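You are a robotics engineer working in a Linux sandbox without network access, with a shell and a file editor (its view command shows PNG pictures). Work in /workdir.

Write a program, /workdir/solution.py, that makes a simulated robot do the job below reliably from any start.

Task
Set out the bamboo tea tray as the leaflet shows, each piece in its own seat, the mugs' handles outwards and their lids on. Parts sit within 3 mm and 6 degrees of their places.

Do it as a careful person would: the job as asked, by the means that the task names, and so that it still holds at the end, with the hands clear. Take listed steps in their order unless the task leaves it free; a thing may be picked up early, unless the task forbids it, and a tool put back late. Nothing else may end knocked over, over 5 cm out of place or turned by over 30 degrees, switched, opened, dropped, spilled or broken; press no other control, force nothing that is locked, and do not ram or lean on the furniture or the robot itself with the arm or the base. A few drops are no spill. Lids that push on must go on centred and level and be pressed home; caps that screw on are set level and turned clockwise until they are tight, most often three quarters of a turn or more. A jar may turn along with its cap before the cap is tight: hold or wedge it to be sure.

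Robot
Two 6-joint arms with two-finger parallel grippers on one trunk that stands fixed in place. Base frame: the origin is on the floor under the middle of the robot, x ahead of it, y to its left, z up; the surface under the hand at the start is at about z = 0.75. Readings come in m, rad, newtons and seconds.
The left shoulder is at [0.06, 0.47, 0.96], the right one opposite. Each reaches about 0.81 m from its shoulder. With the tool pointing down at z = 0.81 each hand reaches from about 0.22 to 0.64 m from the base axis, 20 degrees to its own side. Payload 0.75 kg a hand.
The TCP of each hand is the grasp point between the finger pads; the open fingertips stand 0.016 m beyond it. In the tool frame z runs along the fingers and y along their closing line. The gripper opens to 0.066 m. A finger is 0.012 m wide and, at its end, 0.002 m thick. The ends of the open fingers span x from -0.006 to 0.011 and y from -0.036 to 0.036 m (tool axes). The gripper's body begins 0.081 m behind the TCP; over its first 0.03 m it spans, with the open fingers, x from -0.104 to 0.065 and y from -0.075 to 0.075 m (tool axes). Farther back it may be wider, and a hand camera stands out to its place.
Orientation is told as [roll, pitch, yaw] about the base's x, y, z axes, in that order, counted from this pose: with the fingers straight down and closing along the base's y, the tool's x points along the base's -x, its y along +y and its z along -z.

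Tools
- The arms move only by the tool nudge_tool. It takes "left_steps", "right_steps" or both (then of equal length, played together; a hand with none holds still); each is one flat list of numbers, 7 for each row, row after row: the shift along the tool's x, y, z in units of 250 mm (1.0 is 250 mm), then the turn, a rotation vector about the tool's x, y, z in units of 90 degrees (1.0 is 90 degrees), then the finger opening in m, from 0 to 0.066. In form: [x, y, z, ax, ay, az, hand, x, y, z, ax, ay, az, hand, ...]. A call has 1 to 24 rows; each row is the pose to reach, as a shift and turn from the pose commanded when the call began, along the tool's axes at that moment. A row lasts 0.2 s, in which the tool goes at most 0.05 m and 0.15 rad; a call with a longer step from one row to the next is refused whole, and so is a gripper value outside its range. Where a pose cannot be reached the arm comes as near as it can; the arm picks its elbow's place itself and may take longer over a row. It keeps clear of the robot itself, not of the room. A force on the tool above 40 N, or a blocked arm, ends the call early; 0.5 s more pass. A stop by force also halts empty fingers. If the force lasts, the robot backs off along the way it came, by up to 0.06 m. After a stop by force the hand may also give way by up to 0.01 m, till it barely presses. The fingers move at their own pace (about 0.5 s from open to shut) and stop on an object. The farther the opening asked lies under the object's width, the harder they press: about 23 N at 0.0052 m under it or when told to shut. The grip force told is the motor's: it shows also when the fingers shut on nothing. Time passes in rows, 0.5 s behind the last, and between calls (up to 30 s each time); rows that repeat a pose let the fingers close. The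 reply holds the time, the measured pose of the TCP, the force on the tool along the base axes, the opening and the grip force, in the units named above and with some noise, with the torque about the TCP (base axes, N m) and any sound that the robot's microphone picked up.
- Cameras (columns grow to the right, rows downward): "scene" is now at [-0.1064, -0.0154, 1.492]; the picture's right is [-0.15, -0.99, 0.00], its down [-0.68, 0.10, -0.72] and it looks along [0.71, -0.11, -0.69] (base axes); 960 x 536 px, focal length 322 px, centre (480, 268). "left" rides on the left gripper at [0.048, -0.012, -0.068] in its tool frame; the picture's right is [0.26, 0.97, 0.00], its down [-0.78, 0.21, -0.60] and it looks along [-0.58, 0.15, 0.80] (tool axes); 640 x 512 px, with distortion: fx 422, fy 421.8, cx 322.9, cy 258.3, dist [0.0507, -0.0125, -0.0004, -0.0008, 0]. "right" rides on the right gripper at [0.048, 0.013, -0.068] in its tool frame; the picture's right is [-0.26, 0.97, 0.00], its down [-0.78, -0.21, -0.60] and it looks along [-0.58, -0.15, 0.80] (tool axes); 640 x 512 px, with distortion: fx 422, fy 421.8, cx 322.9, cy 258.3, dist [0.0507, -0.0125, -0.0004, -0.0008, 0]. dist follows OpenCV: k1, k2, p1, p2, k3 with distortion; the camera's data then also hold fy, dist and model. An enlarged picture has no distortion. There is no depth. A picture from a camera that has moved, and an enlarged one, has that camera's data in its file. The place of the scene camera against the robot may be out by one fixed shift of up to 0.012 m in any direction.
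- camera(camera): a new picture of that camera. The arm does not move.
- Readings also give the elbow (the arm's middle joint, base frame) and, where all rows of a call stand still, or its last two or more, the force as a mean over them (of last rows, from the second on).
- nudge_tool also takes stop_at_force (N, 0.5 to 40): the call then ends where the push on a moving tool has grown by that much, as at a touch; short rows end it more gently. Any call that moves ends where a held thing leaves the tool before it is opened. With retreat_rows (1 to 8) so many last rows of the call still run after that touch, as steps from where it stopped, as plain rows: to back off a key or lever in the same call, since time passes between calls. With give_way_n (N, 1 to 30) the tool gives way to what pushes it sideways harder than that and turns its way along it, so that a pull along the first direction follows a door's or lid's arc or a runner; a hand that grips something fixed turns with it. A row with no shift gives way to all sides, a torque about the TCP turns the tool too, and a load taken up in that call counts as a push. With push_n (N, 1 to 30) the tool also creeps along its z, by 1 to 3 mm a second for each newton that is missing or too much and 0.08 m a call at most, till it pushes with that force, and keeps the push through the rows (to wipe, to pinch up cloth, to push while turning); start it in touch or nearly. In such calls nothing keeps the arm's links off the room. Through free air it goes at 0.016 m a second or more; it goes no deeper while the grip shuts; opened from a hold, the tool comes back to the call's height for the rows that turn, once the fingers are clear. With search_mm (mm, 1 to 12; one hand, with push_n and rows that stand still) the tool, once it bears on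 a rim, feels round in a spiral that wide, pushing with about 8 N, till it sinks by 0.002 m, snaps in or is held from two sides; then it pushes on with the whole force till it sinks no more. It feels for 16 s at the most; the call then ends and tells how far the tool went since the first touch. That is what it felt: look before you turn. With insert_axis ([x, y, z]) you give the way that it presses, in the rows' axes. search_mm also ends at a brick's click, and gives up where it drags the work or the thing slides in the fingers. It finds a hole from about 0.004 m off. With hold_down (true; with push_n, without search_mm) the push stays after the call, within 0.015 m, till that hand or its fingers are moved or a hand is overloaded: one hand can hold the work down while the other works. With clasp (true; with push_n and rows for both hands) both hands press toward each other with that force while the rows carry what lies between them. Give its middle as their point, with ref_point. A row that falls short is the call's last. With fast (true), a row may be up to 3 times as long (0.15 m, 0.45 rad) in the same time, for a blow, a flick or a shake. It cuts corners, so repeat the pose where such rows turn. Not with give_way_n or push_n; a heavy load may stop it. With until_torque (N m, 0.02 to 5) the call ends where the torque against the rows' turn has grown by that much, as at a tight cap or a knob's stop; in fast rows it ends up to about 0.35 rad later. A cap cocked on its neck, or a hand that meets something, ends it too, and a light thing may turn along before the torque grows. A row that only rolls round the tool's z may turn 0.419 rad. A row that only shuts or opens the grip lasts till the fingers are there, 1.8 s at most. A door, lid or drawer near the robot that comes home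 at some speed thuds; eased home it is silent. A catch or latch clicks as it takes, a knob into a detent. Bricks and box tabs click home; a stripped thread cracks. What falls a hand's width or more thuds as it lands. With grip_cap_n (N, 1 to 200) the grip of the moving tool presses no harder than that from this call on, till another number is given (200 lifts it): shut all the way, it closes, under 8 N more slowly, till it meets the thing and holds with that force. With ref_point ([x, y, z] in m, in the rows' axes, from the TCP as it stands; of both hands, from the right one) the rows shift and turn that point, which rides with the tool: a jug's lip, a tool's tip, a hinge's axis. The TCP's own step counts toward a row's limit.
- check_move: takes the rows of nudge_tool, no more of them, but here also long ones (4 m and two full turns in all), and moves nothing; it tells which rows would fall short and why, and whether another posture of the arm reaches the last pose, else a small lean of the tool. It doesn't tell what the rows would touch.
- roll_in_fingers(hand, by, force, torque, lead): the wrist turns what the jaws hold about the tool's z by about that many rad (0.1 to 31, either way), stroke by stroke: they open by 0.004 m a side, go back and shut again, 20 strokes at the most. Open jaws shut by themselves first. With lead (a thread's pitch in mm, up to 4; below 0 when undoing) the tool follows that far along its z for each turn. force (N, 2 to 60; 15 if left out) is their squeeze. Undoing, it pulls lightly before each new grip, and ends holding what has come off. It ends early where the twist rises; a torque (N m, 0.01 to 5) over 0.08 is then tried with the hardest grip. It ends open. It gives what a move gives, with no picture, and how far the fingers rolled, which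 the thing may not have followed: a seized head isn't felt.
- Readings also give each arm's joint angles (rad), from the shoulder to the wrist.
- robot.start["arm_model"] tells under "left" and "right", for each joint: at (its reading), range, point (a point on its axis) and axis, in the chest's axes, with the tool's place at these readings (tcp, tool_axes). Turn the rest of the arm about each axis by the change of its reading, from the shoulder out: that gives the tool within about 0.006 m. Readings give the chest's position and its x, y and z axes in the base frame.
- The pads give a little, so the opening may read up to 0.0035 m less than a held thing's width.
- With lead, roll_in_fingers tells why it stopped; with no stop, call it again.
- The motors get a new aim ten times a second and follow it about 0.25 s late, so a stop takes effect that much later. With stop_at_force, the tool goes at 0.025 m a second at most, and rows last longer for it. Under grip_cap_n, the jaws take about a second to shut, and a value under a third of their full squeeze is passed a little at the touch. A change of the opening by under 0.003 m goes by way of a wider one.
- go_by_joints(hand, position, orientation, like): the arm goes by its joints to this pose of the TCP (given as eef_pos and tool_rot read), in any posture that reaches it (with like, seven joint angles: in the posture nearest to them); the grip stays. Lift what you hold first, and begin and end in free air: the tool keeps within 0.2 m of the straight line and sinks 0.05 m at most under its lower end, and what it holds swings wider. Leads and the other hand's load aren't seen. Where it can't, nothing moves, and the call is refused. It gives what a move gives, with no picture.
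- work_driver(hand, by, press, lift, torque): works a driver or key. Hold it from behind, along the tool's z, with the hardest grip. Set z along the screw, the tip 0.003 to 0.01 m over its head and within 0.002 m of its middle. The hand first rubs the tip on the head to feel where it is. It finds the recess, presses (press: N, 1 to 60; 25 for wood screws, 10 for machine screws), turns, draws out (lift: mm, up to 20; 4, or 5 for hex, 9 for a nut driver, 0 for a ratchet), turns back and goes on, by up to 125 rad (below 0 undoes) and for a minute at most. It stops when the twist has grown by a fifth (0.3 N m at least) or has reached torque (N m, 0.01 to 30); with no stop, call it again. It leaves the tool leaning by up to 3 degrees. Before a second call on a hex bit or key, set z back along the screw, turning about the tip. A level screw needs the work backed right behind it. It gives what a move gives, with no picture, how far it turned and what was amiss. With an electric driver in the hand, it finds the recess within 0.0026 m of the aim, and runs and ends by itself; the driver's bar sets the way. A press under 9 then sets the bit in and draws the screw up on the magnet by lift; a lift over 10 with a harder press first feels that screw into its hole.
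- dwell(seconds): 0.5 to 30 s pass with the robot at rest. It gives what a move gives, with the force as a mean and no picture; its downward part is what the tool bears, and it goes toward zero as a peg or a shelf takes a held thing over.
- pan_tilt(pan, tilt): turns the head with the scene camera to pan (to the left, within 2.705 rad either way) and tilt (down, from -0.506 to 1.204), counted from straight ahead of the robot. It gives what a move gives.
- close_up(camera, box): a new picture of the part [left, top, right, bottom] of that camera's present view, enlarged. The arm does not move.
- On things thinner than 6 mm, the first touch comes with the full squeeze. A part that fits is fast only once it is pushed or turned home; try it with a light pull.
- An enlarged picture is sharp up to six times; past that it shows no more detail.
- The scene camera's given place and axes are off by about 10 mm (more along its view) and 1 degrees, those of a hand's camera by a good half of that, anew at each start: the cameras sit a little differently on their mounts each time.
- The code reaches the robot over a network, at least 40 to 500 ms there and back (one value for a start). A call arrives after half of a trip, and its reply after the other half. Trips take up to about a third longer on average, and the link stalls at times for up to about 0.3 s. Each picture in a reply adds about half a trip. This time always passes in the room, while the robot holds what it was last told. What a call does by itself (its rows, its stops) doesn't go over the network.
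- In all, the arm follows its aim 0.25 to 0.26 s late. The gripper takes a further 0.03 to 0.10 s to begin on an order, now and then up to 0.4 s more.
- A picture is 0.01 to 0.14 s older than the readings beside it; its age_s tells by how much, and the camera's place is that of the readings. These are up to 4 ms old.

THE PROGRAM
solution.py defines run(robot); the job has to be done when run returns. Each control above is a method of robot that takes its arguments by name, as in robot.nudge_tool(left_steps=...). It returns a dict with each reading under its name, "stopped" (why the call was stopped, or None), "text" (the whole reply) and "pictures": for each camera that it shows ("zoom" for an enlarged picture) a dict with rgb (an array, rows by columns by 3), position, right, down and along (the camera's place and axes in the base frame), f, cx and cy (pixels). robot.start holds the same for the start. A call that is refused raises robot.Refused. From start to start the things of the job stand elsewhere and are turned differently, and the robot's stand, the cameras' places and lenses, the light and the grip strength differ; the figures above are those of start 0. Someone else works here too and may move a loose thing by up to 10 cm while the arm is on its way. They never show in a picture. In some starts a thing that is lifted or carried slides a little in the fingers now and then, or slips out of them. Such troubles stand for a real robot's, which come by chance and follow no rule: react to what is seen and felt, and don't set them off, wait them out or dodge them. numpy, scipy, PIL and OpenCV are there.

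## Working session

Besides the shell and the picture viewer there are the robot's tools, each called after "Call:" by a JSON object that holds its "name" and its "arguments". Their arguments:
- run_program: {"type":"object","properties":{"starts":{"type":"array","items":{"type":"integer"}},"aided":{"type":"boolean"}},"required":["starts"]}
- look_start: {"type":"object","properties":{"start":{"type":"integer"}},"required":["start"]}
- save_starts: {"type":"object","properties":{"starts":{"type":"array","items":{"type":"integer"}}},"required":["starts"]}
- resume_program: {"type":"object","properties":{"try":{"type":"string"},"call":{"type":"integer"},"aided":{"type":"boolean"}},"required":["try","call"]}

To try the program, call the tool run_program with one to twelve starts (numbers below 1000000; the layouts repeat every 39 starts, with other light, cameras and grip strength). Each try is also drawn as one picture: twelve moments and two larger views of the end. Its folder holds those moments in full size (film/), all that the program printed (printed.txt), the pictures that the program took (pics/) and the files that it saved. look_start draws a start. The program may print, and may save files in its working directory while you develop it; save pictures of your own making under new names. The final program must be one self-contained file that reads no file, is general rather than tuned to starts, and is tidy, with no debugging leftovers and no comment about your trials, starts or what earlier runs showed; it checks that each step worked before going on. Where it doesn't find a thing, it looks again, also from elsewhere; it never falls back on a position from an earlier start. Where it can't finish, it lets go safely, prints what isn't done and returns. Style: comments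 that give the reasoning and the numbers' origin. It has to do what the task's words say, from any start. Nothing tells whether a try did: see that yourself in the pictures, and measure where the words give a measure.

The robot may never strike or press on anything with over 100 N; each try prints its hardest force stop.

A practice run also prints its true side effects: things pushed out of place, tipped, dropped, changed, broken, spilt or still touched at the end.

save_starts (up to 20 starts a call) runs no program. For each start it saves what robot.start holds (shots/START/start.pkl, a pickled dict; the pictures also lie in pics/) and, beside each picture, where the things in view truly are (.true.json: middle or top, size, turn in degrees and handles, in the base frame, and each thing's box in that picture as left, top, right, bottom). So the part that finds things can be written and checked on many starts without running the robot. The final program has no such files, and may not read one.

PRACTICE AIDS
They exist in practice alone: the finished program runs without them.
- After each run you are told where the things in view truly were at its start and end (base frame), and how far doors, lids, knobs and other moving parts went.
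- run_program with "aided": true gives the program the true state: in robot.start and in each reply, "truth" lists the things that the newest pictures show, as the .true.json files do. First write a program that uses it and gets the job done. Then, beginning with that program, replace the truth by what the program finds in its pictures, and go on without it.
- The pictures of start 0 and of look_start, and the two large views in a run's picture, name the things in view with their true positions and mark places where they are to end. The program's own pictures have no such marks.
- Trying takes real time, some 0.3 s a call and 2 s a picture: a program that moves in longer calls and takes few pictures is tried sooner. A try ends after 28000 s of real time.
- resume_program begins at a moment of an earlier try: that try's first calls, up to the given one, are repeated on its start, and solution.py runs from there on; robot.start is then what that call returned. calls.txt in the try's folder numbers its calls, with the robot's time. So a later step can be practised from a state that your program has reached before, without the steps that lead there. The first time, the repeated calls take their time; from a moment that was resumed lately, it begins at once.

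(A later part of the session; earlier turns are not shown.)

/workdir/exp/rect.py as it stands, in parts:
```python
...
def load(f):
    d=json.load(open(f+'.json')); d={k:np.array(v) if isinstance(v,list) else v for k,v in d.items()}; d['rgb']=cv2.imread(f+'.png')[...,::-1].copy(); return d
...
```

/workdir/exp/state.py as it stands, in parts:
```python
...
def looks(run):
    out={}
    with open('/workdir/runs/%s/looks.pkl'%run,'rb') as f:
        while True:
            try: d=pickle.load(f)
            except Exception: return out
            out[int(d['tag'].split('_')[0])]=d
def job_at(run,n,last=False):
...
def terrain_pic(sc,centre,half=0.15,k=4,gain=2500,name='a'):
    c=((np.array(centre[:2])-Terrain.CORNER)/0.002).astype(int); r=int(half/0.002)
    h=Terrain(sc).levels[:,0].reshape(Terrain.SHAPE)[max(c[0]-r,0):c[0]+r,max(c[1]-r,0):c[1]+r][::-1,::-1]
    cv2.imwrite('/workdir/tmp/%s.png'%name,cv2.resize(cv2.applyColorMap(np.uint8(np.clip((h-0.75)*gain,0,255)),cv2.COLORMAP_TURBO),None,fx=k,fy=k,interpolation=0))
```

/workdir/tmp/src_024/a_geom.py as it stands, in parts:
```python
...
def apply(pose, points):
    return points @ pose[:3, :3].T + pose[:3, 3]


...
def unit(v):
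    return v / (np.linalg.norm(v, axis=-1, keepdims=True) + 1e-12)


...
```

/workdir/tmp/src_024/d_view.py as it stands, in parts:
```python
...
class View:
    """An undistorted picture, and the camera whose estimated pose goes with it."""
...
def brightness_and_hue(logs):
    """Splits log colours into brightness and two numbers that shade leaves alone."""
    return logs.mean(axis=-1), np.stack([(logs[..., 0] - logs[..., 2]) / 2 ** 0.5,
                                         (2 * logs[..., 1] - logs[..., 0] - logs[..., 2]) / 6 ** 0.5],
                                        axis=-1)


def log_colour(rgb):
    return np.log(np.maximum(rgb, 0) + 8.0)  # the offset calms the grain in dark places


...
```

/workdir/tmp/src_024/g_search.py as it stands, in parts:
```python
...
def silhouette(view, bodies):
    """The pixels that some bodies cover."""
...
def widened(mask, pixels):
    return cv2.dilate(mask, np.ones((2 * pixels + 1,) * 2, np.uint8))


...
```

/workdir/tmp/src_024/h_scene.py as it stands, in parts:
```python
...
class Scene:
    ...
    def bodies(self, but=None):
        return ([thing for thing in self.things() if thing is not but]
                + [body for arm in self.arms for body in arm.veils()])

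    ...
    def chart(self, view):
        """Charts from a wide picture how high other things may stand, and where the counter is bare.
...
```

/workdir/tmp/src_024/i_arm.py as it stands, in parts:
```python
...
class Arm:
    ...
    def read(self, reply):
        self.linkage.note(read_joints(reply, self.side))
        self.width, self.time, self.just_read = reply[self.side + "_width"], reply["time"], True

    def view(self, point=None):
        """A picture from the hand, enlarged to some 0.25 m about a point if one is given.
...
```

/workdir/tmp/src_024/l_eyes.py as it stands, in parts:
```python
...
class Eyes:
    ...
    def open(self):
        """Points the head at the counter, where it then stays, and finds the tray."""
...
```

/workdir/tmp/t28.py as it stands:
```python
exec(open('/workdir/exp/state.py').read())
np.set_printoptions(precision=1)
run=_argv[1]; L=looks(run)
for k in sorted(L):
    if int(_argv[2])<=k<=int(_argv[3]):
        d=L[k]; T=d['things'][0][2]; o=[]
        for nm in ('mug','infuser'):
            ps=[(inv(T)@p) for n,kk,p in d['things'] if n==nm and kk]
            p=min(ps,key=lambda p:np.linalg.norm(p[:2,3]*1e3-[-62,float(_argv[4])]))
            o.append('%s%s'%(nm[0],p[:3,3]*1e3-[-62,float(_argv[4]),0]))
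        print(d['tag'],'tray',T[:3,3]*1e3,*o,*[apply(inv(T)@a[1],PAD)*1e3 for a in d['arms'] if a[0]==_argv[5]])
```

```bash
cd /workdir && cat > tmp/t41.py <<'E'
exec(open('/workdir/exp/state.py').read())
np.set_printoptions(precision=3,suppress=True)
L=looks('024_start52')
for k in sorted(L):
    if 790<=k<=830:
        s,p,w,pl=L[k]['arms'][0]
        a,b=unit(pl[2]-pl[1]),unit(pl[4]-pl[2])
        print(L[k]['tag'],p[:3,3],'bend %.2f'%np.arccos(a@b), [ (pp[:3,3]*1e3).round() for n,kk,pp in L[k]['things'] if n=='mug'])
job=job_at('024_start78',855,True); terrain_pic(job.scene,[0.45,-0.3],0.3,2,name='a')
job=job_at('024_start78',855,False); terrain_pic(job.scene,[0.45,-0.3],0.3,2,name='b')
cv2.imwrite('/workdir/tmp/a.png',np.hstack([cv2.imread('/workdir/tmp/%s.png'%n) for n in 'ab']))
E
python3 tmp/t41.py; grep -n "def effort" -A32 src/j_grips.py; grep -n "def hoisted" -A25 src/m_moves.py; python3 tmp/t28.py 024_start41 880 1111 -96 left | cut -c1-150
```

```text
792_left [0.682 0.103 0.875] bend 0.33 [array([597., 328., 758.]), array([697., 127., 750.])]
794_left [0.679 0.102 0.852] bend 0.38 [array([596., 328., 758.]), array([696., 127., 750.])]
806_zoom [0.666 0.111 0.847] bend 0.41 [array([596., 328., 758.]), array([676., 137., 759.])]
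807_zoom [0.666 0.111 0.847] bend 0.41 [array([596., 328., 758.]), array([676., 137., 759.])]
808_zoom [0.666 0.111 0.847] bend 0.41 [array([596., 328., 758.]), array([676., 137., 759.])]
813_zoom [0.646 0.12  0.85 ] bend 0.45 [array([596., 328., 758.]), array([649., 150., 762.])]
814_zoom [0.646 0.12  0.85 ] bend 0.45 [array([596., 328., 758.]), array([649., 150., 762.])]
815_zoom [0.646 0.12  0.85 ] bend 0.45 [array([596., 328., 758.]), array([649., 150., 762.])]
819_left [0.633 0.128 0.935] bend 0.47 [array([596., 328., 758.]), array([638., 156., 845.])]
820_zoom [0.632 0.129 0.934] bend 0.47 [array([596., 328., 758.]), array([638., 157., 844.])]
821_zoom [0.632 0.129 0.934] bend 0.47 [array([596., 328., 758.]), array([637., 158., 843.])]
822_zoom [0.632 0.129 0.934] bend 0.47 [array([596., 328., 758.]), array([637., 158., 843.])]
823_zoom [0.632 0.129 0.934] bend 0.47 [array([596., 328., 758.]), array([637., 158., 843.])]
826_left [0.632 0.129 0.933] bend 0.47 [array([596., 328., 758.]), array([639., 157., 843.])]
827_zoom [0.632 0.129 0.934] bend 0.47 [array([596., 328., 758.]), array([639., 158., 844.])]
828_zoom [0.632 0.129 0.934] bend 0.47 [array([596., 328., 758.]), array([638., 158., 844.])]
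829_zoom [0.632 0.129 0.934] bend 0.47 [array([596., 328., 758.]), array([638., 158., 844.])]
830_zoom [0.632 0.129 0.934] bend 0.47 [array([596., 328., 758.]), array([638., 158., 844.])]
138:def effort(side, tools, rise=0.0):
139-    """The cost of tool poses to an arm; infinite unless it reaches them, also lifted by rise."""
140-    joints, spare = joints_for(side, tools)
141-    if rise:
142-        wrist = tools[..., :3, 3] - WRIST_TO_TCP * tools[..., :3, 2] + rise * Z - SHOULDER[side]
143-        spare = np.minimum(spare, ARM_SPAN - np.linalg.norm(wrist, axis=-1))
144-    # The limits leave room for the joints' offsets.  With the elbow or the wrist nearly
145-    # straight, the arm follows small steps badly.
146-    within = np.all((joints > [-1.9, -1.2, 0.3, -1.9, 0.3, -2.85])
147-                    & (joints < [1.9, 1.185, 2.8, 1.9, 1.85, 2.85]), axis=-1) & (spare > 5 * MM)
148-    lean = np.arccos(np.clip(-tools[..., 2, 2], -1, 1))
149-    cost = (0.7 * lean ** 2 + 2.5 * np.maximum(1 - spare / (45 * MM), 0) ** 2
150-            + np.maximum((joints[..., 1] - 1.12) / 0.065, 0) ** 2
151-            + np.maximum(1.5 - joints[..., 4] / 0.45, 0) ** 2
152-            + 0.02 * joints[..., 5] ** 2 + 0.05 * joints[..., 3] ** 2
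153-            + 0.4 * np.maximum(-tools[..., 2, 0], 0))  # from below, the camera sees less
154-    return np.where(within & (lean < 85 * DEG), cost, np.inf)
155-
156-
157-class Terrain:
158-    """The heights of all that stands on the counter.  What is free here is free from above."""
159-
160-    CELL = 2 * MM
161-    CORNER, SHAPE = np.array([-0.1, -0.9]), (540, 900)
162-    MARGINS = (0, 1, 2, 4, 9)  # in cells
163-
164-    def __init__(self, scene, without=()):
165-        self.heights = np.full(self.SHAPE, TABLE_Z, np.float32)
166-        faces = []
167-        for thing in scene.things():
168-            if thing not in without:
169-                corners = apply(thing.pose, thing.mesh.points)[thing.mesh.triangles]
170-                faces.append(corners[thing.mesh.normals @ thing.pose[2, :3] > 0.02])
11:def hoisted(arm, pose, height):
12-    """Joint readings from a pose straight up to a height, drawn in and tipped where the arm must."""
13-    rise, path = max(height - pose[2, 3], 0), []
14-    for lift in np.linspace(0, rise, int(np.ceil(rise / 0.09)) + 1):
15-        wrist = pose[:3, 3] + lift * Z - WRIST_TO_TCP * pose[:3, 2] - SHOULDER[arm.side]
16-        # With the elbow straight, the joints' friction reads as a force that stops the move.
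17-        span = ARM_SPAN - min(3 * MM + 0.2 * lift, 25 * MM)
18-        over = np.linalg.norm(wrist[:2]) - np.sqrt(span ** 2 - wrist[2] ** 2)
19-        inward = max(over, 0) * unit(wrist * [1, 1, 0])
20-        path.append(arm.linkage.readings_for(shifted(pose, lift * Z - inward))[0])
21-    return list(np.clip(np.unwrap(path, axis=0), *JOINT_RANGE))
22-
23-
24-class Moves:
25-    APART = 0.3  # in y, of an idle hand from the middle and from a working one; each spans 0.11 m
26-
27-    def __init__(self, robot, scene, rng):
28-        self.robot, self.scene, self.rng = robot, scene, rng
29-        self.arms = {arm.side: arm for arm in scene.arms}
30-
31-    def travel(self, arm, pose):
32-        """Goes up, across and down, as low as is safe, so that what slips does not fall far."""
33-        terrain = Terrain(self.scene, [arm.held])
34-        points = hand_points(arm.side, round(max(arm.opening, arm.width), 2))
35-        if arm.held:
36-            points = np.vstack([points, apply(inv(arm.pose) @ arm.held.pose, arm.held.kind.skin)])
880_right tray [440.  -46.8 750.1] m[-0.2 -0.7  8.5] i[ 58.  333.1   8.2] [-153.   373.8  252.9]
881_leftzoom tray [440.  -46.8 750.1] m[ 0.  -0.9  8.5] i[ 58.  333.1   8.2] [-152.9  373.8  253. ]
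882_zoom tray [439.9 -46.8 750.1] m[ 0.  -1.   8.5] i[ 58.1 333.1   8.2] [-152.8  373.8  253. ]
890_zoom tray [439.9 -46.8 750.1] m[-0.1 -1.   8.4] i[ 58.2 333.1   8.2] [-204.1  532.6  366.4]
891_zoom tray [439.9 -46.8 750.1] m[-0.1 -1.   8.4] i[ 58.2 333.1   8.2] [-204.1  532.6  366.4]
892_zoom tray [439.9 -46.8 750.1] m[-0.1 -1.   8.4] i[ 58.1 333.1   8.2] [-204.1  532.6  366.4]
897_left tray [439.9 -46.8 750.1] m[-0.1 -1.   8.4] i[ 58.1 333.1   8.2] [ 81.9 206.5 116.6]
899_left tray [439.9 -46.8 750.1] m[-0.1 -1.   8.4] i[ 58.1 333.1   8.2] [ 81.  206.   97.6]
908_left tray [439.9 -46.8 750.1] m[-0.1 -1.   8.4] i[ 58.1 333.1   8.2] [-88.3  80.2 110.9]
909_rightzoom tray [439.9 -46.8 750.1] m[-0.1 -0.9  8.5] i[ 58.1 333.1   8.2] [-88.4  80.2 110.9]
910_zoom tray [439.9 -46.8 750.1] m[-0.2 -0.9  8.5] i[ 58.1 333.1   8.2] [-88.4  80.2 110.8]
912_left tray [439.9 -46.8 750.1] m[-0.2 -0.9  8.5] i[ 58.1 333.1   8.2] [-89.4  82.8  91.3]
913_rightzoom tray [439.9 -46.9 750.1] m[-0.2 -0.9  8.5] i[ 58.1 333.1   8.2] [-89.4  82.8  91.3]
914_zoom tray [439.9 -46.9 750.1] m[-0.2 -0.9  8.5] i[ 58.1 333.1   8.2] [-89.4  82.7  91.3]
920_left tray [439.9 -46.7 750.1] m[-0.2 -0.9  8.5] i[ 58.1 333.    8.2] [-89.2  80.9  81.1]
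921_rightzoom tray [440.  -46.8 750.1] m[-0.2 -0.9  8.5] i[ 57.8 333.1   8.2] [-89.3  81.   81.2]
924_left tray [440.  -46.9 750.1] m[-0.2 -0.9  8.5] i[ 57.8 333.2   8.2] [-89.8  81.5 114.4]
925_rightzoom tray [439.9 -46.9 750.1] m[-0.2 -0.9  8.5] i[ 57.8 333.2   8.2] [-89.8  81.4 114.4]
926_zoom tray [440.  -46.8 750.1] m[-0.2 -0.9  8.5] i[ 57.9 333.1   8.2] [-89.8  81.5 114.4]
934_zoom tray [439.9 -46.9 750.1] m[-0.2 -0.9  8.5] i[ 58.  333.1   8.2] [-204.   532.2  365.7]
935_zoom tray [439.9 -46.9 750.1] m[-0.2 -0.9  8.5] i[ 58.1 333.1   8.2] [-204.   532.3  365.7]
936_zoom tray [439.9 -46.9 750.1] m[-0.2 -0.9  8.5] i[ 58.1 333.1   8.2] [-204.   532.3  365.7]
940_left tray [439.9 -46.9 750.1] m[-0.2 -0.9  8.5] i[ 58.1 333.1   8.2] [-20.1 479.2  86. ]
942_left tray [439.9 -46.9 750.1] m[-0.2 -0.9  8.5] i[ 58.1 333.1   8.2] [-19.2 479.   78.9]
952_left tray [439.9 -46.9 750.1] m[-0.2 -0.9  8.5] i[  0.3  -2.2 116.7] [-61.4 -96.4 178.2]
953_rightzoom tray [439.9 -46.9 750.1] m[-0.2 -0.9  8.4] i[  0.   -2.2 116.7] [-61.5 -96.5 178.2]
954_zoom tray [439.9 -46.9 750.1] m[-0.2 -0.9  8.4] i[  0.   -2.3 116.7] [-61.5 -96.5 178.2]
956_left tray [439.9 -46.9 750.1] m[-0.2 -0.9  8.4] i[-0.  -0.7 98.1] [-62.6 -94.1 159.6]
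957_rightzoom tray [439.9 -46.9 750.1] m[-0.2 -0.9  8.4] i[-0.1 -0.6 98.2] [-62.7 -94.1 159.7]
958_zoom tray [439.9 -46.9 750.1] m[-0.2 -0.9  8.4] i[-0.1 -0.6 98.2] [-62.7 -94.1 159.7]
962_left tray [439.9 -46.9 750.1] m[-0.2 -0.9  8.4] i[ 0.2 -0.2 90. ] [-62.5 -93.8 151.5]
963_rightzoom tray [439.9 -47.  750.1] m[-0.1 -1.   8.4] i[ 0.1 -0.1 90.1] [-62.5 -93.8 151.5]
965_left tray [439.9 -47.  750.1] m[-0.1 -1.   8.4] i[ 0.3  0.8 78.8] [-62.4 -93.  140.2]
966_rightzoom tray [439.9 -47.  750.1] m[-0.1 -1.   8.4] i[ 0.3  0.8 78.9] [-62.5 -93.  140.2]
968_left tray [439.9 -47.  750.1] m[-0.1 -1.   8.4] i[ 0.9 -0.6 68.9] [-61.8 -94.3 130.3]
969_rightzoom tray [439.9 -47.  750.1] m[-0.1 -1.   8.4] i[ 0.8 -0.5 68.8] [-61.8 -94.3 130.2]
971_left tray [439.9 -47.  750.1] m[-0.2 -1.1  8.4] i[-1.6 -0.9 57.1] [-64.  -94.7 118.5]
972_rightzoom tray [439.9 -47.  750.1] m[-0.1 -1.1  8.4] i[-1.6 -0.8 57.2] [-64.  -94.7 118.5]
974_left tray [439.9 -47.  750.1] m[-0.1 -0.9  8.4] i[ 0.2 -0.9 47.3] [-62.6 -94.7 108.6]
975_rightzoom tray [439.9 -47.  750.1] m[-0.1 -0.9  8.4] i[ 0.1 -1.  47.2] [-62.6 -94.7 108.6]
977_left tray [439.9 -47.  750.1] m[ 0.1 -0.7  8.3] i[ 0.3 -1.3 41.6] [-62.6 -95.  103. ]
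978_rightzoom tray [439.9 -47.  750.1] m[ 0.  -0.7  8.3] i[ 0.2 -1.2 41.7] [-62.6 -95.  103. ]
981_left tray [439.9 -47.  750.1] m[-0.  -0.7  8.3] i[-2.5 -1.8 41.6] [-63.5 -94.9 124.3]
982_rightzoom tray [439.9 -47.  750.1] m[-0.1 -0.7  8.3] i[-2.5 -1.9 41.5] [-63.5 -94.9 124.3]
983_zoom tray [439.9 -47.  750.1] m[-0.2 -0.8  8.3] i[-2.5 -1.9 41.4] [-63.6 -94.9 124.3]
987_left tray [439.9 -47.  750.1] m[-0.2 -0.8  8.3] i[-2.5 -1.9 41.4] [ -4.2 236.8  95.5]
989_left tray [439.9 -47.  750.1] m[-0.2 -0.9  8.3] i[-2.5 -1.9 41.4] [ -3.6 236.   85.5]
995_left tray [439.9 -47.  750.1] m[-0.2 -0.9  8.3] i[-2.5 -1.9 41.3] [-61.7  96.8 174. ]
996_rightzoom tray [439.9 -47.  750.1] m[-0.2 -0.9  8.3] i[-2.5 -1.9 41.4] [-61.7  96.7 174. ]
997_zoom tray [439.9 -47.  750.1] m[-0.3 -0.9  8.3] i[-2.5 -2.  41.4] [-61.7  96.8 174. ]
999_left tray [439.9 -47.  750.1] m[-0.3 -0.9  8.3] i[-2.4 -2.  41.3] [-61.4  96.2 156.1]
1000_rightzoom tray [439.9 -47.  750.1] m[-0.3 -0.9  8.3] i[-2.4 -2.  41.3] [-61.4  96.2 156.1]
1001_zoom tray [439.9 -47.  750.1] m[-0.3 -0.9  8.2] i[-2.4 -2.  41.3] [-61.4  96.2 156.1]
1003_left tray [439.9 -47.  750.1] m[-0.3 -1.   8.3] i[-2.4 -2.  41.3] [-61.7  95.9 148.1]
1004_rightzoom tray [439.9 -47.  750.1] m[-0.3 -1.   8.3] i[-2.4 -2.  41.3] [-61.7  95.9 148.1]
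1006_left tray [439.9 -47.  750.1] m[-0.3 -1.   8.3] i[-2.4 -2.  41.3] [-62.5  97.2 136.6]
1007_rightzoom tray [439.9 -47.  750.1] m[-0.3 -1.   8.3] i[-2.4 -2.  41.3] [-62.5  97.2 136.6]
1009_left tray [439.9 -47.  750.1] m[-0.4 -1.   8.3] i[-2.4 -1.9 41.3] [-61.7  96.2 125.5]
1010_rightzoom tray [439.9 -47.  750.1] m[-0.4 -1.   8.3] i[-2.4 -1.9 41.3] [-61.8  96.1 125.5]
1012_left tray [439.9 -47.  750.1] m[-0.4 -1.   8.2] i[-2.5 -1.9 41.3] [-62.1  95.8 113.7]
1013_rightzoom tray [439.9 -47.  750.1] m[-0.4 -1.   8.2] i[-2.5 -1.9 41.3] [-62.1  95.8 113.7]
1015_left tray [439.9 -47.  750.1] m[-0.4 -1.   8.2] i[-2.5 -1.9 41.3] [-62.   95.9 102.7]
1016_rightzoom tray [439.9 -47.  750.1] m[-0.4 -1.   8.3] i[-2.5 -1.9 41.3] [-62.   95.9 102.6]
1018_left tray [439.9 -47.  750.1] m[-0.4 -1.   8.3] i[-2.5 -1.9 41.3] [-61.9  96.6 100.9]
1019_rightzoom tray [439.9 -47.  750.1] m[-0.4 -1.   8.3] i[-2.5 -1.9 41.3] [-61.9  96.6 100.9]
1022_left tray [439.9 -47.  750.1] m[-0.4 -1.   8.3] i[-2.5 -1.9 41.3] [-62.   96.8 126.3]
1023_rightzoom tray [439.9 -47.  750.1] m[-0.4 -1.   8.3] i[-2.5 -1.9 41.3] [-62.   96.8 126.3]
1024_zoom tray [439.9 -47.  750.1] m[-0.4 -1.   8.3] i[-2.5 -1.9 41.3] [-62.   96.8 126.3]
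1028_left tray [439.9 -47.  750.1] m[-0.4 -1.   8.3] i[-2.5 -1.9 41.3] [-165.7  419.9   60.4]
1030_left tray [439.9 -47.  750.1] m[-0.4 -1.   8.3] i[-2.5 -1.9 41.3] [-166.   420.2   43.5]
1038_left tray [439.9 -47.  750.1] m[-0.4 -1.   8.3] i[-2.5 -1.9 41.3] [-65.6 -98.9 145.6]
1039_rightzoom tray [439.9 -47.  750.1] m[-0.4 -1.   8.3] i[-2.5 -1.9 41.3] [-65.6 -98.9 145.6]
1040_zoom tray [439.9 -47.  750.1] m[-0.4 -1.   8.3] i[-2.5 -1.9 41.3] [-65.7 -99.  145.7]
1042_left tray [439.9 -47.  750.1] m[-0.4 -1.   8.3] i[-2.5 -1.9 41.3] [-64.6 -96.5 123.4]
1043_rightzoom tray [439.9 -47.  750.1] m[-0.4 -1.   8.3] i[-2.5 -1.9 41.3] [-64.6 -96.5 123.4]
1044_zoom tray [439.9 -47.  750.1] m[-0.4 -1.   8.3] i[-2.5 -1.9 41.3] [-64.6 -96.5 123.4]
1050_left tray [439.9 -47.  750.1] m[-0.3 -1.   8.3] i[-2.4 -1.8 41.3] [-63.9 -98.8 118.2]
1051_rightzoom tray [439.9 -47.  750.1] m[-0.3 -1.   8.3] i[-2.4 -1.7 41.3] [-63.8 -98.8 118.1]
1054_left tray [439.9 -47.  750.1] m[-0.4 -1.   8.3] i[-2.4 -1.6 41.3] [-63.8 -99.1 147.8]
1055_rightzoom tray [439.9 -47.  750.1] m[-0.3 -1.   8.3] i[-2.4 -1.6 41.3] [-63.7 -99.1 147.8]
1056_zoom tray [439.9 -47.  750.1] m[-0.3 -1.   8.3] i[-2.4 -1.6 41.3] [-63.8 -99.1 147.8]
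1061_left tray [439.9 -47.  750.1] m[-0.3 -1.   8.3] i[-2.4 -1.6 41.3] [-114.   240.4   59.4]
1063_left tray [439.9 -47.  750.1] m[-0.3 -1.   8.3] i[-2.4 -1.6 41.3] [-114.1  240.6   44. ]
1069_left tray [439.9 -47.  750.1] m[-0.3 -1.   8.3] i[-2.4 -1.6 41.3] [-60.8  95.8 145.1]
1070_rightzoom tray [439.9 -47.  750.1] m[-0.3 -1.   8.3] i[-2.4 -1.6 41.3] [-60.8  95.8 145.2]
1071_zoom tray [439.9 -47.  750.1] m[-0.4 -1.   8.3] i[-2.4 -1.6 41.3] [-60.8  95.8 145.2]
1073_left tray [439.9 -46.9 750.1] m[-0.4 -1.   8.3] i[-2.4 -1.6 41.3] [-61.5  94.5 125.7]
1074_rightzoom tray [439.9 -47.  750.1] m[-0.3 -1.   8.3] i[-2.4 -1.6 41.3] [-61.6  94.5 125.7]
1075_zoom tray [439.9 -47.  750.1] m[-0.4 -1.   8.3] i[-2.4 -1.7 41.3] [-61.6  94.5 125.7]
1080_left tray [439.9 -47.  750.1] m[-0.4 -1.   8.3] i[-2.4 -1.7 41.3] [-62.   95.2 119.2]
1081_rightzoom tray [439.9 -47.  750.1] m[-0.3 -1.   8.2] i[-2.4 -1.7 41.3] [-62.   95.3 119.2]
1084_left tray [439.9 -46.9 750.1] m[-0.3 -1.   8.2] i[-2.4 -1.7 41.3] [-61.6  95.7 152.5]
1085_rightzoom tray [439.9 -46.9 750.1] m[-0.3 -1.   8.2] i[-2.4 -1.7 41.3] [-61.6  95.7 152.5]
1086_zoom tray [439.9 -46.9 750.1] m[-0.4 -1.   8.2] i[-2.4 -1.7 41.3] [-61.6  95.7 152.5]
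1091_left tray [439.9 -47.  750.1] m[-0.4 -1.2  8.3] i[-2.4 -1.9 41.4] [ 39.9 195.2 173.7]
1093_left tray [439.9 -47.  750.1] m[-0.3 -1.2  8.2] i[-2.4 -1.8 41.3] [ 60.6 113.1 162.6]
1095_left tray [439.9 -47.  750.1] m[-0.6 -1.3  8.3] i[-2.6 -2.  41.3] [ 41.9  79.6 128. ]
1097_left tray [439.9 -47.  750.1] m[-0.5 -1.1  8.3] i[-2.5 -1.7 41.4] [  6.3 -18.6 126.6]
1099_left tray [439.9 -46.9 750.1] m[-0.4 -1.2  8.3] i[-2.4 -1.7 41.4] [-51.6  11.8 141.1]
1102_left tray [439.9 -47.  750.1] m[-0.4 -1.3  8.3] i[-2.4 -1.9 41.4] [-134.9   17.   158.6]
1104_left tray [439.9 -47.  750.1] m[-0.4 -1.7  8.3] i[-2.3 -2.2 41.4] [-118.2  143.8  167. ]
1108_zoom tray [439.9 -47.  750.1] m[-0.3 -1.1  8.4] i[-2.3 -1.7 41.5] [-203.4  532.2  365.8]
1109_zoom tray [439.9 -47.  750.1] m[-0.3 -1.1  8.4] i[-2.3 -1.7 41.5] [-203.4  532.2  365.8]
1110_zoom tray [439.9 -47.  750.1] m[-0.3 -1.1  8.4] i[-2.3 -1.7 41.5] [-203.4  532.2  365.8]
```

View /workdir/tmp/a.png

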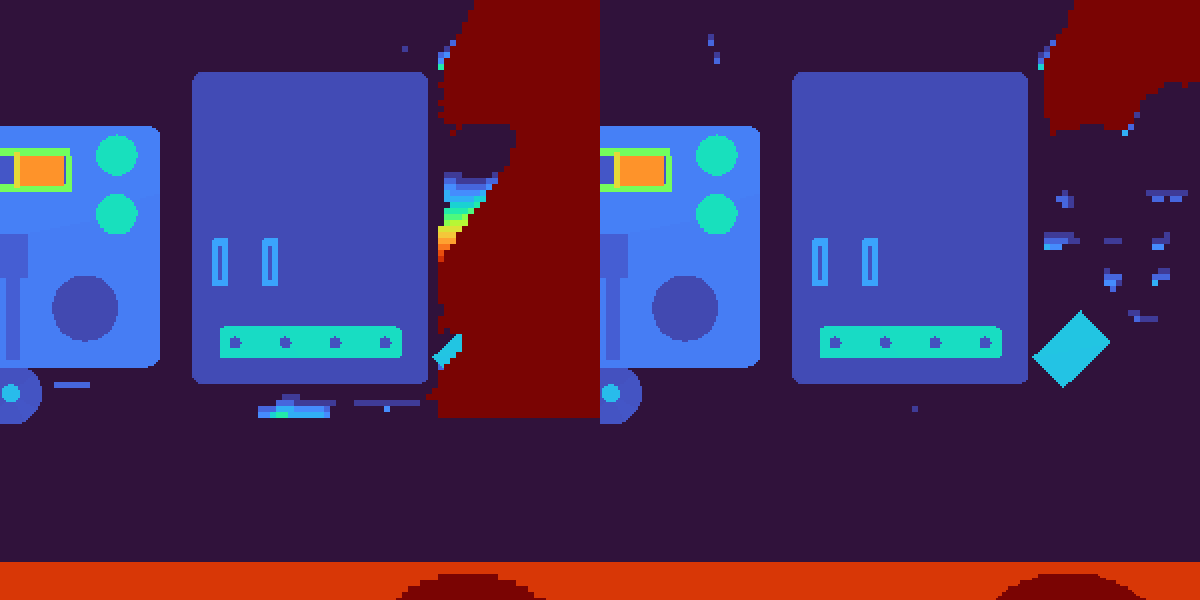

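```bash
cd /workdir && grep -n "def chart" -A52 src/h_scene.py; grep -n "def is_held_fast" -A22 src/h_scene.py; grep -n "def survey" -A42 src/l_eyes.py; sed -n 31,75p src/m_moves.py
```

```text
259:    def chart(self, view):
260-        """Charts from a wide picture how high other things may stand, and where the counter is bare.
261-
262-        Nothing can stand higher on a spot than the picture shows something foreign above it.
263-        Where a known thing hides the spot itself, such a height is only suspected.  It hides
264-        nothing that is higher than its own top, for that would be before it.
265-        """
266-        tops = np.max([np.float32(apply(body.pose, body.mesh.points)[:, 2].max())
267-                       * widened(silhouette(view, [body]), 3) for body in self.bodies()], axis=0)
268-        known = tops > 0
269-        around = (widened(silhouette(view, [self.tray]), 45) > 0) & ~known
270-        light, hue = brightness_and_hue(log_colour(cv2.GaussianBlur(view.soft, (0, 0), 0.7)))
271-        light, hue = light - np.median(light[around]), hue - np.median(hue[around], axis=0)
272-        rough = np.hypot(*(cv2.Sobel(light, cv2.CV_32F, k, 1 - k) / 8 for k in (0, 1)))
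273-        foreign = ((np.abs(light + 0.1) > 0.5) | (np.linalg.norm(hue, axis=2) > 0.13)
274-                   | (rough > 0.045)) & ~known
275-        foreign = cv2.morphologyEx(foreign.astype(np.uint8), cv2.MORPH_CLOSE, np.ones((7, 7)))
276-        # Bare counter runs on to the tray; a patch of its colour inside an outline does not.
277-        labels = cv2.connectedComponents(1 - foreign, connectivity=4)[1]
278-        foreign = labels != np.bincount(labels[around & (foreign == 0)]).argmax()
279-        shown = np.where(known, 0, np.where(foreign, 1, -1)).astype(np.float32)
280-        step = 3
281-        grid = np.moveaxis(np.indices(np.array(Terrain.SHAPE) // step), 0, -1) * step + 1
282-        grid = Terrain.CORNER + Terrain.CELL * grid
283-        rises = np.arange(0, 0.3, 6 * MM)
284-        columns = []
285-        for z in TABLE_Z + rises:
286-            pixels = view.pixels(np.dstack([grid, np.full(grid.shape[:2], z)])).astype(np.float32)
287-            columns.append(cv2.remap(np.where(known & (tops < z - 20 * MM), np.float32(-1), shown),
288-                                     pixels, None, cv2.INTER_NEAREST))
289-        columns = np.array(columns)
290-        standing = np.array([np.cumsum(gaps, axis=0) < 2 for gaps in (columns <= 0, columns < 0)])
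291-        heights = TABLE_Z + np.max(rises[:, None, None] * (standing & (columns > 0)), axis=1)
292-        heights[:, grid[..., 0] < self.home[0] + COUNTER_LOW[0] + 0.03] = TABLE_Z
293-        heights[:, grid[..., 0] < BASE_PLATE[0]] = BASE_PLATE[1]
294-        for shoulder, (radius, top) in itertools.product(SHOULDER.values(), ARM_BASE):
295-            heights[:, np.linalg.norm(grid - shoulder[:2], axis=-1) < radius] = top
296-        bare = cv2.erode(((columns[0] <= 0) & self.on_counter(grid)).astype(np.uint8), np.ones((5, 5)))
297-        self.clutter, self.suspected, self.open_ground = (
298-            np.kron(cells, np.ones((step, step), cells.dtype)) for cells in (*np.float32(heights), bare > 0))
299-        for thing, cells in itertools.product(self.things(), (self.clutter, self.suspected)):
300-            # Where a known thing stands, nothing else does.
301-            corners = (apply(thing.pose, thing.mesh.points)[:, :2] - Terrain.CORNER) / Terrain.CELL
302-            outline = cv2.convexHull(np.round(corners[:, ::-1]).astype(np.int32))
303-            cv2.fillConvexPoly(cells, outline, TABLE_Z)
304-            cv2.polylines(cells, [outline], True, TABLE_Z, 13)
305-
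306-    def search(self, views, things, weakest=0.52):
307-        """Looks for those of some things that are not known; plain cases first, so that they hide less."""
308-        wanted = [thing for thing in things if not thing.known]
309-        searches = [Search(view, self) for view in views if wanted]
310-        doubtful = {thing.kind: [] for thing in wanted}
311-
255:    def is_held_fast(self, piece):
256-        return piece.parent is not None or any(np.linalg.norm(place[:3, 3] - piece.pose[:3, 3]) < 5 * MM
257-                                               for place in self.holders(piece.kind))
258-
259-    def chart(self, view):
260-        """Charts from a wide picture how high other things may stand, and where the counter is bare.
261-
262-        Nothing can stand higher on a spot than the picture shows something foreign above it.
263-        Where a known thing hides the spot itself, such a height is only suspected.  It hides
264-        nothing that is higher than its own top, for that would be before it.
265-        """
266-        tops = np.max([np.float32(apply(body.pose, body.mesh.points)[:, 2].max())
267-                       * widened(silhouette(view, [body]), 3) for body in self.bodies()], axis=0)
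268-        known = tops > 0
269-        around = (widened(silhouette(view, [self.tray]), 45) > 0) & ~known
270-        light, hue = brightness_and_hue(log_colour(cv2.GaussianBlur(view.soft, (0, 0), 0.7)))
271-        light, hue = light - np.median(light[around]), hue - np.median(hue[around], axis=0)
272-        rough = np.hypot(*(cv2.Sobel(light, cv2.CV_32F, k, 1 - k) / 8 for k in (0, 1)))
273-        foreign = ((np.abs(light + 0.1) > 0.5) | (np.linalg.norm(hue, axis=2) > 0.13)
274-                   | (rough > 0.045)) & ~known
275-        foreign = cv2.morphologyEx(foreign.astype(np.uint8), cv2.MORPH_CLOSE, np.ones((7, 7)))
276-        # Bare counter runs on to the tray; a patch of its colour inside an outline does not.
277-        labels = cv2.connectedComponents(1 - foreign, connectivity=4)[1]
42:    def survey(self):
43-        """Checks all things against pictures of the counter and looks for the missing.
44-
45-        Seated pieces show too little from here to be given up; the hands look at those.
46-        A doubtful find is looked for anew, and kept as a lead if nothing better turns up.
47-        """
48-        scene, views, leads = self.scene, self.tiles(-0.02), []
49-        for things in (scene.boards, scene.pieces):
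50-            for view in views:
51-                scene.observe(view)
52-            for thing in things:
53-                if thing.known and thing.parent is None:
54-                    thing.known = not thing.misses and (thing.merit >= SURE or thing.kind.is_board)
55-                    if not thing.misses:
56-                        leads.append(thing)
57-            scene.search(views, things)
58-            scene.tray.known = True
59-        if not all(piece.known for piece in scene.pieces):  # those pictures cut off the counter's front edge
60-            views = self.tiles(-0.17)
61-            for view in views:
62-                scene.observe(view)
63-            scene.search(views, scene.pieces)
64-        for thing in leads:
65-            thing.known = thing.known or scene.has_room(thing.kind, thing.pose)
66-        if not any(arm.held for arm in scene.arms):  # else an arm hides part of the counter
67-            self.wide = View(self.robot.camera(camera="scene")["pictures"]["scene"], scene.camera)
68-            scene.chart(self.wide)
69-
70-    def glance(self):
71-        """Tells from one picture whether the loose things that the arms leave in sight are in place."""
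72-        view = self.zoom(self.scene.home + [-0.02, 0, 0.03], WHOLE)
73-        arms = widened(silhouette(view, [body for arm in self.scene.arms for body in arm.veils()]), 12)
74-        for thing in self.scene.things():
75-            hidden = view.sample(view.pixels(apply(thing.pose, thing.kind.skin))[None], arms).mean()
76-            if thing.parent is None and hidden < 0.2 and self.scene.follow(view, thing) is False:
77-                if thing.misses and not self.scene.follow(self.zoom(thing.middle, TILE), thing):
78-                    return False
79-        return True
80-
81-    def check(self, arm, piece, closely=True, watcher=None):
82-        """Looks at a piece from a hand, from the other if it watches, and from the head.
83-
84-        Tells whether it is as thought, or None if no camera has it in sight.
    def travel(self, arm, pose):
        """Goes up, across and down, as low as is safe, so that what slips does not fall far."""
        terrain = Terrain(self.scene, [arm.held])
        points = hand_points(arm.side, round(max(arm.opening, arm.width), 2))
        if arm.held:
            points = np.vstack([points, apply(inv(arm.pose) @ arm.held.pose, arm.held.kind.skin)])
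        tried = []
        for height in np.arange(0.8, 1.08, 0.02):
            up, down = (hoisted(arm, end, height) for end in (arm.pose, pose))
            across = np.linspace(up[-1], down[-1], int(np.abs(down[-1] - up[-1]).max() / 0.04) + 2)
            tools = np.array([arm.linkage.at(joints)[0] for joints in across])
            tried.append((terrain.headroom(tools, points)[:, 4].min(), up[1:] + down[::-1]))
            if tried[-1][0] > 15 * MM:
                break
        path = max(tried, key=lambda entry: entry[0])[1]
        arm.move(path, Arm.TRAVEL)
        # It arrives within 9 mm, unless the robot has cut a row short and thereby moved the aim.
        if np.linalg.norm(arm.miss(arm.linkage.at(path[-1])[0])) > 12 * MM:
            arm.hop()
        if arm.held:
            arm.held.loosen(arm.held.nudge(0.4))

    @staticmethod
    def is_parked(arm):
        return np.linalg.norm(arm.miss(PARKED[arm.side])) < 0.06

    def park(self, arm):
        if not self.is_parked(arm):
            self.travel(arm, PARKED[arm.side])
            self.resync(arm)

    def make_way_for(self, arm, point):
        """Parks the other hand, unless it watches from its own side and far from a point."""
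        other = self.arms[other_side(arm.side)]
        aside = np.sign(SHOULDER[other.side][1]) * (other.pose[1, 3] - np.array([0, point[1]]))
        if np.any(aside < self.APART):
            self.park(other)

    def resync(self, arm):
        """Rows count from an aim that is never told; a move by joints makes it known again."""
        joints = joints_for(arm.side, PARKED[arm.side])[0]
        for lift in (0, 0.03, -0.03):
            with contextlib.suppress(self.robot.Refused):
                return arm.jump(joints - [0, lift, 0, 0, 0, 0])
```

```bash
cd /workdir && cat exp/t_plan.py | head -40; cat > tmp/t42.py <<'E'
exec(open('/workdir/exp/state.py').read())
class Cam:
    def __init__(s,p): s.pose=p; s.cast=np.ones(3,np.float32)
def wides(run):
    calls=[int(l.split()[0]) for l in open('/workdir/runs/%s/calls.txt'%run) if l.split()[-1] in ('camera','close_up')]
    g=sorted([f for f in glob.glob('/workdir/runs/%s/pics/*.png'%run) if '/000_' not in f],key=lambda f:int(os.path.basename(f).split('_')[0]))
    return [(c,f) for c,f in zip(calls,g) if f.endswith('scene.png')]
def masks(self,view):
        tops = np.max([np.float32(apply(body.pose, body.mesh.points)[:, 2].max())
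                       * widened(silhouette(view, [body]), 3) for body in self.bodies()], axis=0)
        known = tops > 0
        around = (widened(silhouette(view, [self.tray]), 45) > 0) & ~known
        light, hue = brightness_and_hue(log_colour(cv2.GaussianBlur(view.soft, (0, 0), 0.7)))
        light, hue = light - np.median(light[around]), hue - np.median(hue[around], axis=0)
        rough = np.hypot(*(cv2.Sobel(light, cv2.CV_32F, k, 1 - k) / 8 for k in (0, 1)))
        foreign = ((np.abs(light + 0.1) > 0.5) | (np.linalg.norm(hue, axis=2) > 0.13)
                   | (rough > 0.045)) & ~known
        foreign = cv2.morphologyEx(foreign.astype(np.uint8), cv2.MORPH_CLOSE, np.ones((7, 7)))
        labels = cv2.connectedComponents(1 - foreign, connectivity=4)[1]
        f2 = labels != np.bincount(labels[around & (foreign == 0)]).argmax()
        return known,foreign,f2,labels
if len(_argv)>1:
  ims=[]
  run=_argv[1]
  for c,f in wides(run):
    if c<40: continue
    job=job_at(run,c); v=View(load(f),job.scene.camera)
    known,foreign,f2,labels=masks(job.scene,v)
    print(c,(~f2).sum(),end='; ')
    if str(c) in _argv[2:] or 'last' in _argv and c==wides(run)[-1][0]:
        im=cv2.imread(f); im[foreign>0]=im[foreign>0]//2+[0,0,100]; m=f2&(foreign==0); im[m]=im[m]//2+[100,0,0]
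        ims.append(cv2.resize(im[140:400,150:950],None,fx=2,fy=2))
  cv2.imwrite('/workdir/tmp/a.png',np.vstack(ims))
E
python3 tmp/t42.py 024_start78 849 last
```

```text
# t_plan.py run... : plays the whole job on the surveyed scene, by teleporting, and prints the routes
exec(open('/workdir/exp/dev.py').read(),globals()); src(*sorted(f[:-3] for f in os.listdir('/workdir/src') if f.endswith('.py')))
cv2.setNumThreads(1); np.set_printoptions(precision=0,suppress=True,linewidth=200)
def tilt(T): return np.degrees(np.arccos(np.clip(-T[2,2],-1,1)))
def legtext(l): return '%s%.1f w%.0f %.0f>%.0f%s'%(l.side[0].upper(),l.cost,l.width*1e3,tilt(l.gripped@l.grip),tilt(l.target@l.grip),(' H '+legtext(l.taker)) if l.taker else (' d%.0f'%(l.drop*1e3) if l.drop else '') if l.seated else ' relay')
def scene_from(run):
    f='/workdir/runs/%s/calibrated.pkl'%run
    d=pickle.load(open(f if os.path.exists(f) and os.environ.get('CAL') else '/workdir/runs/%s/survey.pkl'%run,'rb'))
    f='/workdir/shots/%s/pics/000_scene.true.json'%run.split('start')[1]; sh=np.zeros(3)
    if os.path.exists(f) and not os.environ.get('CAL'):
        T=json.load(open(f)); T=T if isinstance(T,list) else T['things']; sh=(np.array([t for t in T if 'bamboo' in t['name']][0]['centre'])-d['things'][0][2][:3,3])*[1,1,0]
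    sc=Scene(); sc.home=d['home']+sh; sc.clutter,sc.suspected,sc.open_ground=(np.roll(np.kron(x,np.ones((3,3),x.dtype)),np.round(sh[:2]/0.002).astype(int),(0,1)) for x in (d['clutter'],d.get('suspected',d['clutter']),d['ground']))
    g=Terrain.CORNER+Terrain.CELL*np.moveaxis(np.indices(Terrain.SHAPE),0,-1)
    for s,(r,top) in itertools.product(SHOULDER.values(),ARM_BASE):
        m=np.linalg.norm(g-s[:2],axis=-1)<r; sc.clutter[m]=sc.suspected[m]=top
    for t,(n,k,p) in zip(sc.boards+sc.pieces,d['things']):
        if k: t.put(shifted(p,sh),np.eye(6)*1e-8); t.merit=1
        if k and n=='mug' and p[2,2]<0 and '14' in run[-2:]: t.put(pose_of(Rotation.from_matrix(np.array([[0.59,-0.36,-0.72],[0.37,0.92,-0.16],[0.72,-0.17,0.68]]).T).as_matrix(),[0.666,0.128,0.7705]),np.eye(6)*1e-8)
    if sc.home[0]>=0.47 and not os.environ.get('CAL'): sc.tray.local[0,3]-=min(0.04,sc.home[0]-0.44)
    return sc
def job_from(run):
    job=Job.__new__(Job); job.scene=sc=scene_from(run); job.steps=leaflet(sc.tray); job.seats=[s for st in job.steps for s in st]; job.rng=np.random.default_rng(0); job.arms=[]; return job
if __name__=='__main__':
  ims=[]
  for run in sys.argv[1:]:
    job=job_from(run); sc=job.scene; sc.tray.local[0,3]-=float(os.environ.get('PULL',0))*MM; out=[]; t0=time.time(); dead=set(); worst=[]; print('==',run,sc.home[:2]*1e3)
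    for k in range(60):
        job.review()
        seats=next(filter(None,[[s for s in st if not s.piece and s.carrier() and s not in dead] for st in job.steps]),None)
        if not seats: break
        f=job.next_route(seats) or job.next_route(seats)
        if not f:
            t1=time.time(); f=job.clearing_route(seats)
            if f:
                print('  CLEAR',f[0].piece.name,'for',seats[0].kind.name,legtext(f[1]),'%.0fs'%(time.time()-t1))
                for s in job.seats:
                    if s.piece is f[0].piece: s.piece=None
        if not f:
            out.append('NONE '+str([s.kind.name for s in seats])); dead|=set(seats)
            for s in seats:
49 98349; 81 98963; 523 98591; 849 101894; 1070 98884; 1082 99439; 1110 101125; 1129 99204; 1162 91797; 1250 89205; 1329 95568; 1414 100456; 1540 92669; 1562 98901; 1574 96757; 1586 95121; 1598 97281; 1610 97007; 1622 100253; 1634 101566; 1649 101242; 1661 97003; 1673 95250; 1687 94563; 1699 96352; 1711 96457; 1726 97027; 1738 96660; 1750 96992; 1797 104267; 1849 116309; 
```

View /workdir/tmp/a.png

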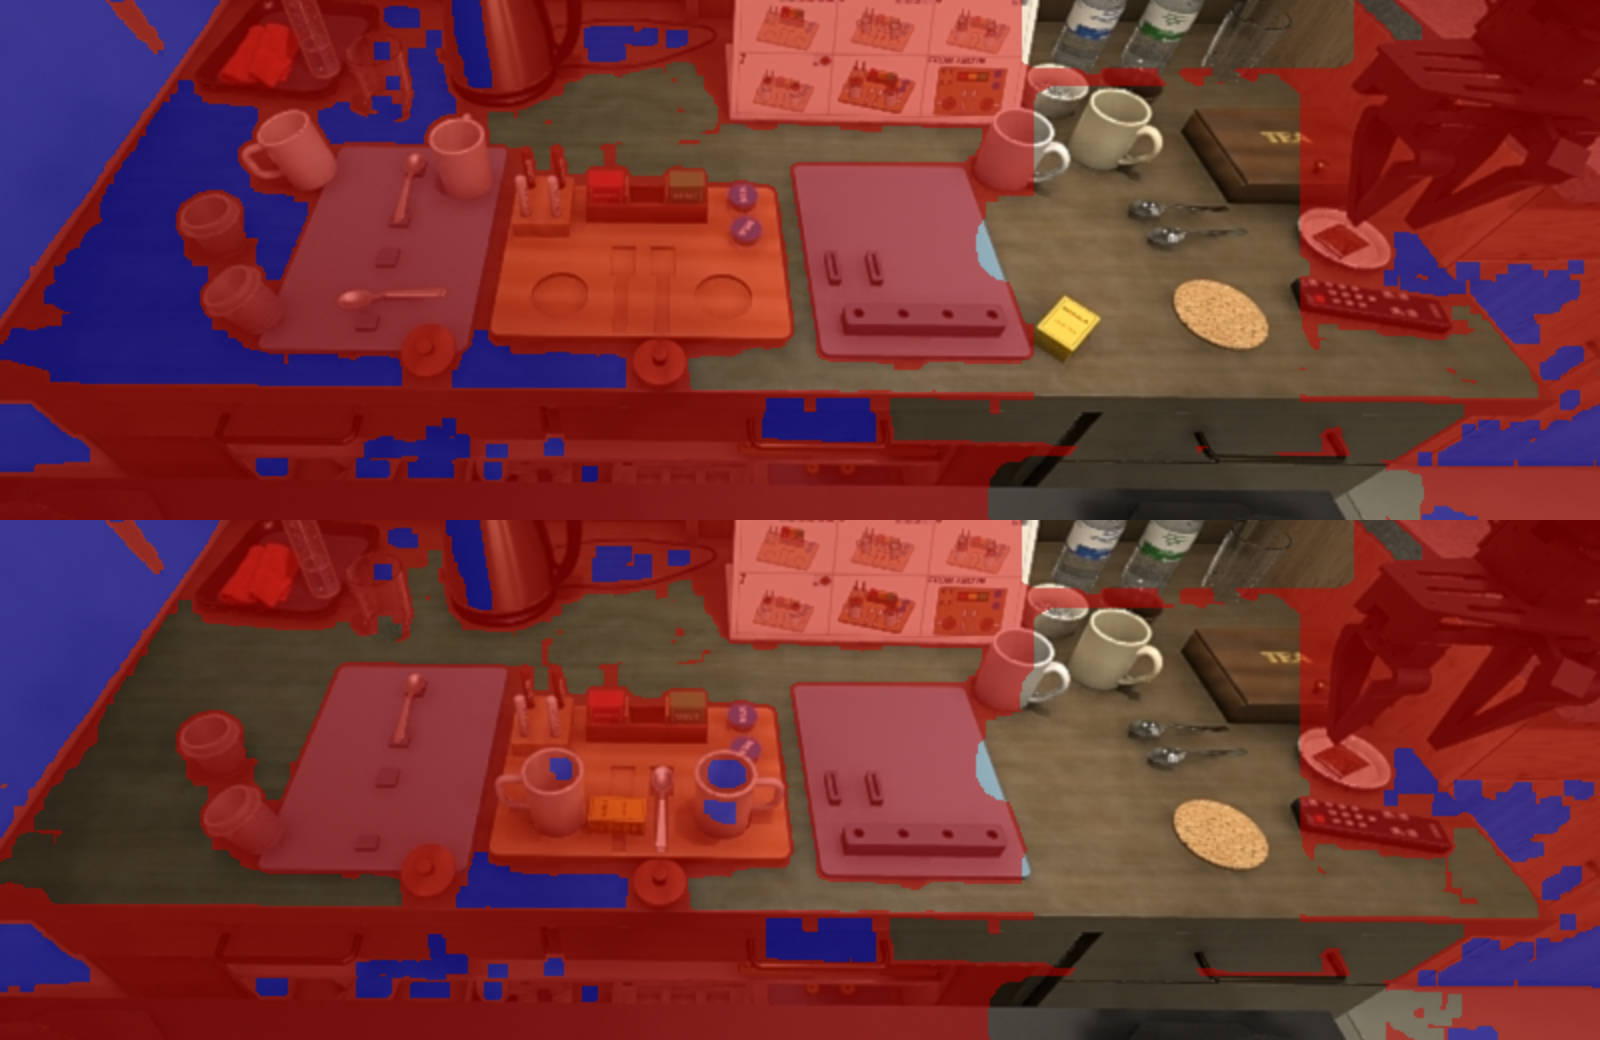

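```bash
cd /workdir && python3 - <<'E'
s=open('tmp/t42.py').read()
s=s.replace("job=job_at(run,c); v=View(load(f),job.scene.camera)","""job=job_at(run,c); L=looks(run); d=L[max(k for k in L if k<=c and L[k]['tag'].endswith('_zoom'))]; v=View(load(f),Cam(d['cam']))
    class A:
        veils=Arm.veils; fingers=Arm.fingers; held=None
    job.scene.arms=[]
    for s_,p,w,pl in d['arms']:
        a=A(); a.side,a.pose,a.width,a.linkage=s_,p,w,A(); a.linkage.places=pl; job.scene.arms.append(a)""")
s=s.replace("ims.append(cv2.resize(","job.scene.chart(v); terrain_pic(job.scene,[0.45,-0.3],0.26,2,name='b'); ims.append(np.hstack([cv2.imread('/workdir/tmp/b.png'),cv2.resize(").replace("fx=2,fy=2))","fx=2,fy=2)[:,:1400]]))")
open('tmp/t42.py','w').write(s)
E
python3 tmp/t42.py 024_start78 49 849 last
```

```text
49 113579; 81 70833; 523 69429; 849 111005; 1070 67622; 1082 67694; 1110 67736; 1129 67814; 1162 67698; 1250 67992; 1329 67796; 1414 67737; 1540 67529; 1562 67805; 1574 68099; 1586 67994; 1598 68211; 1610 67950; 1622 67719; 1634 68366; 1649 67808; 1661 67859; 1673 67545; 1687 67750; 1699 67772; 1711 67842; 1726 68256; 1738 68345; 1750 66674; 1797 67664; 1849 67715; 
```

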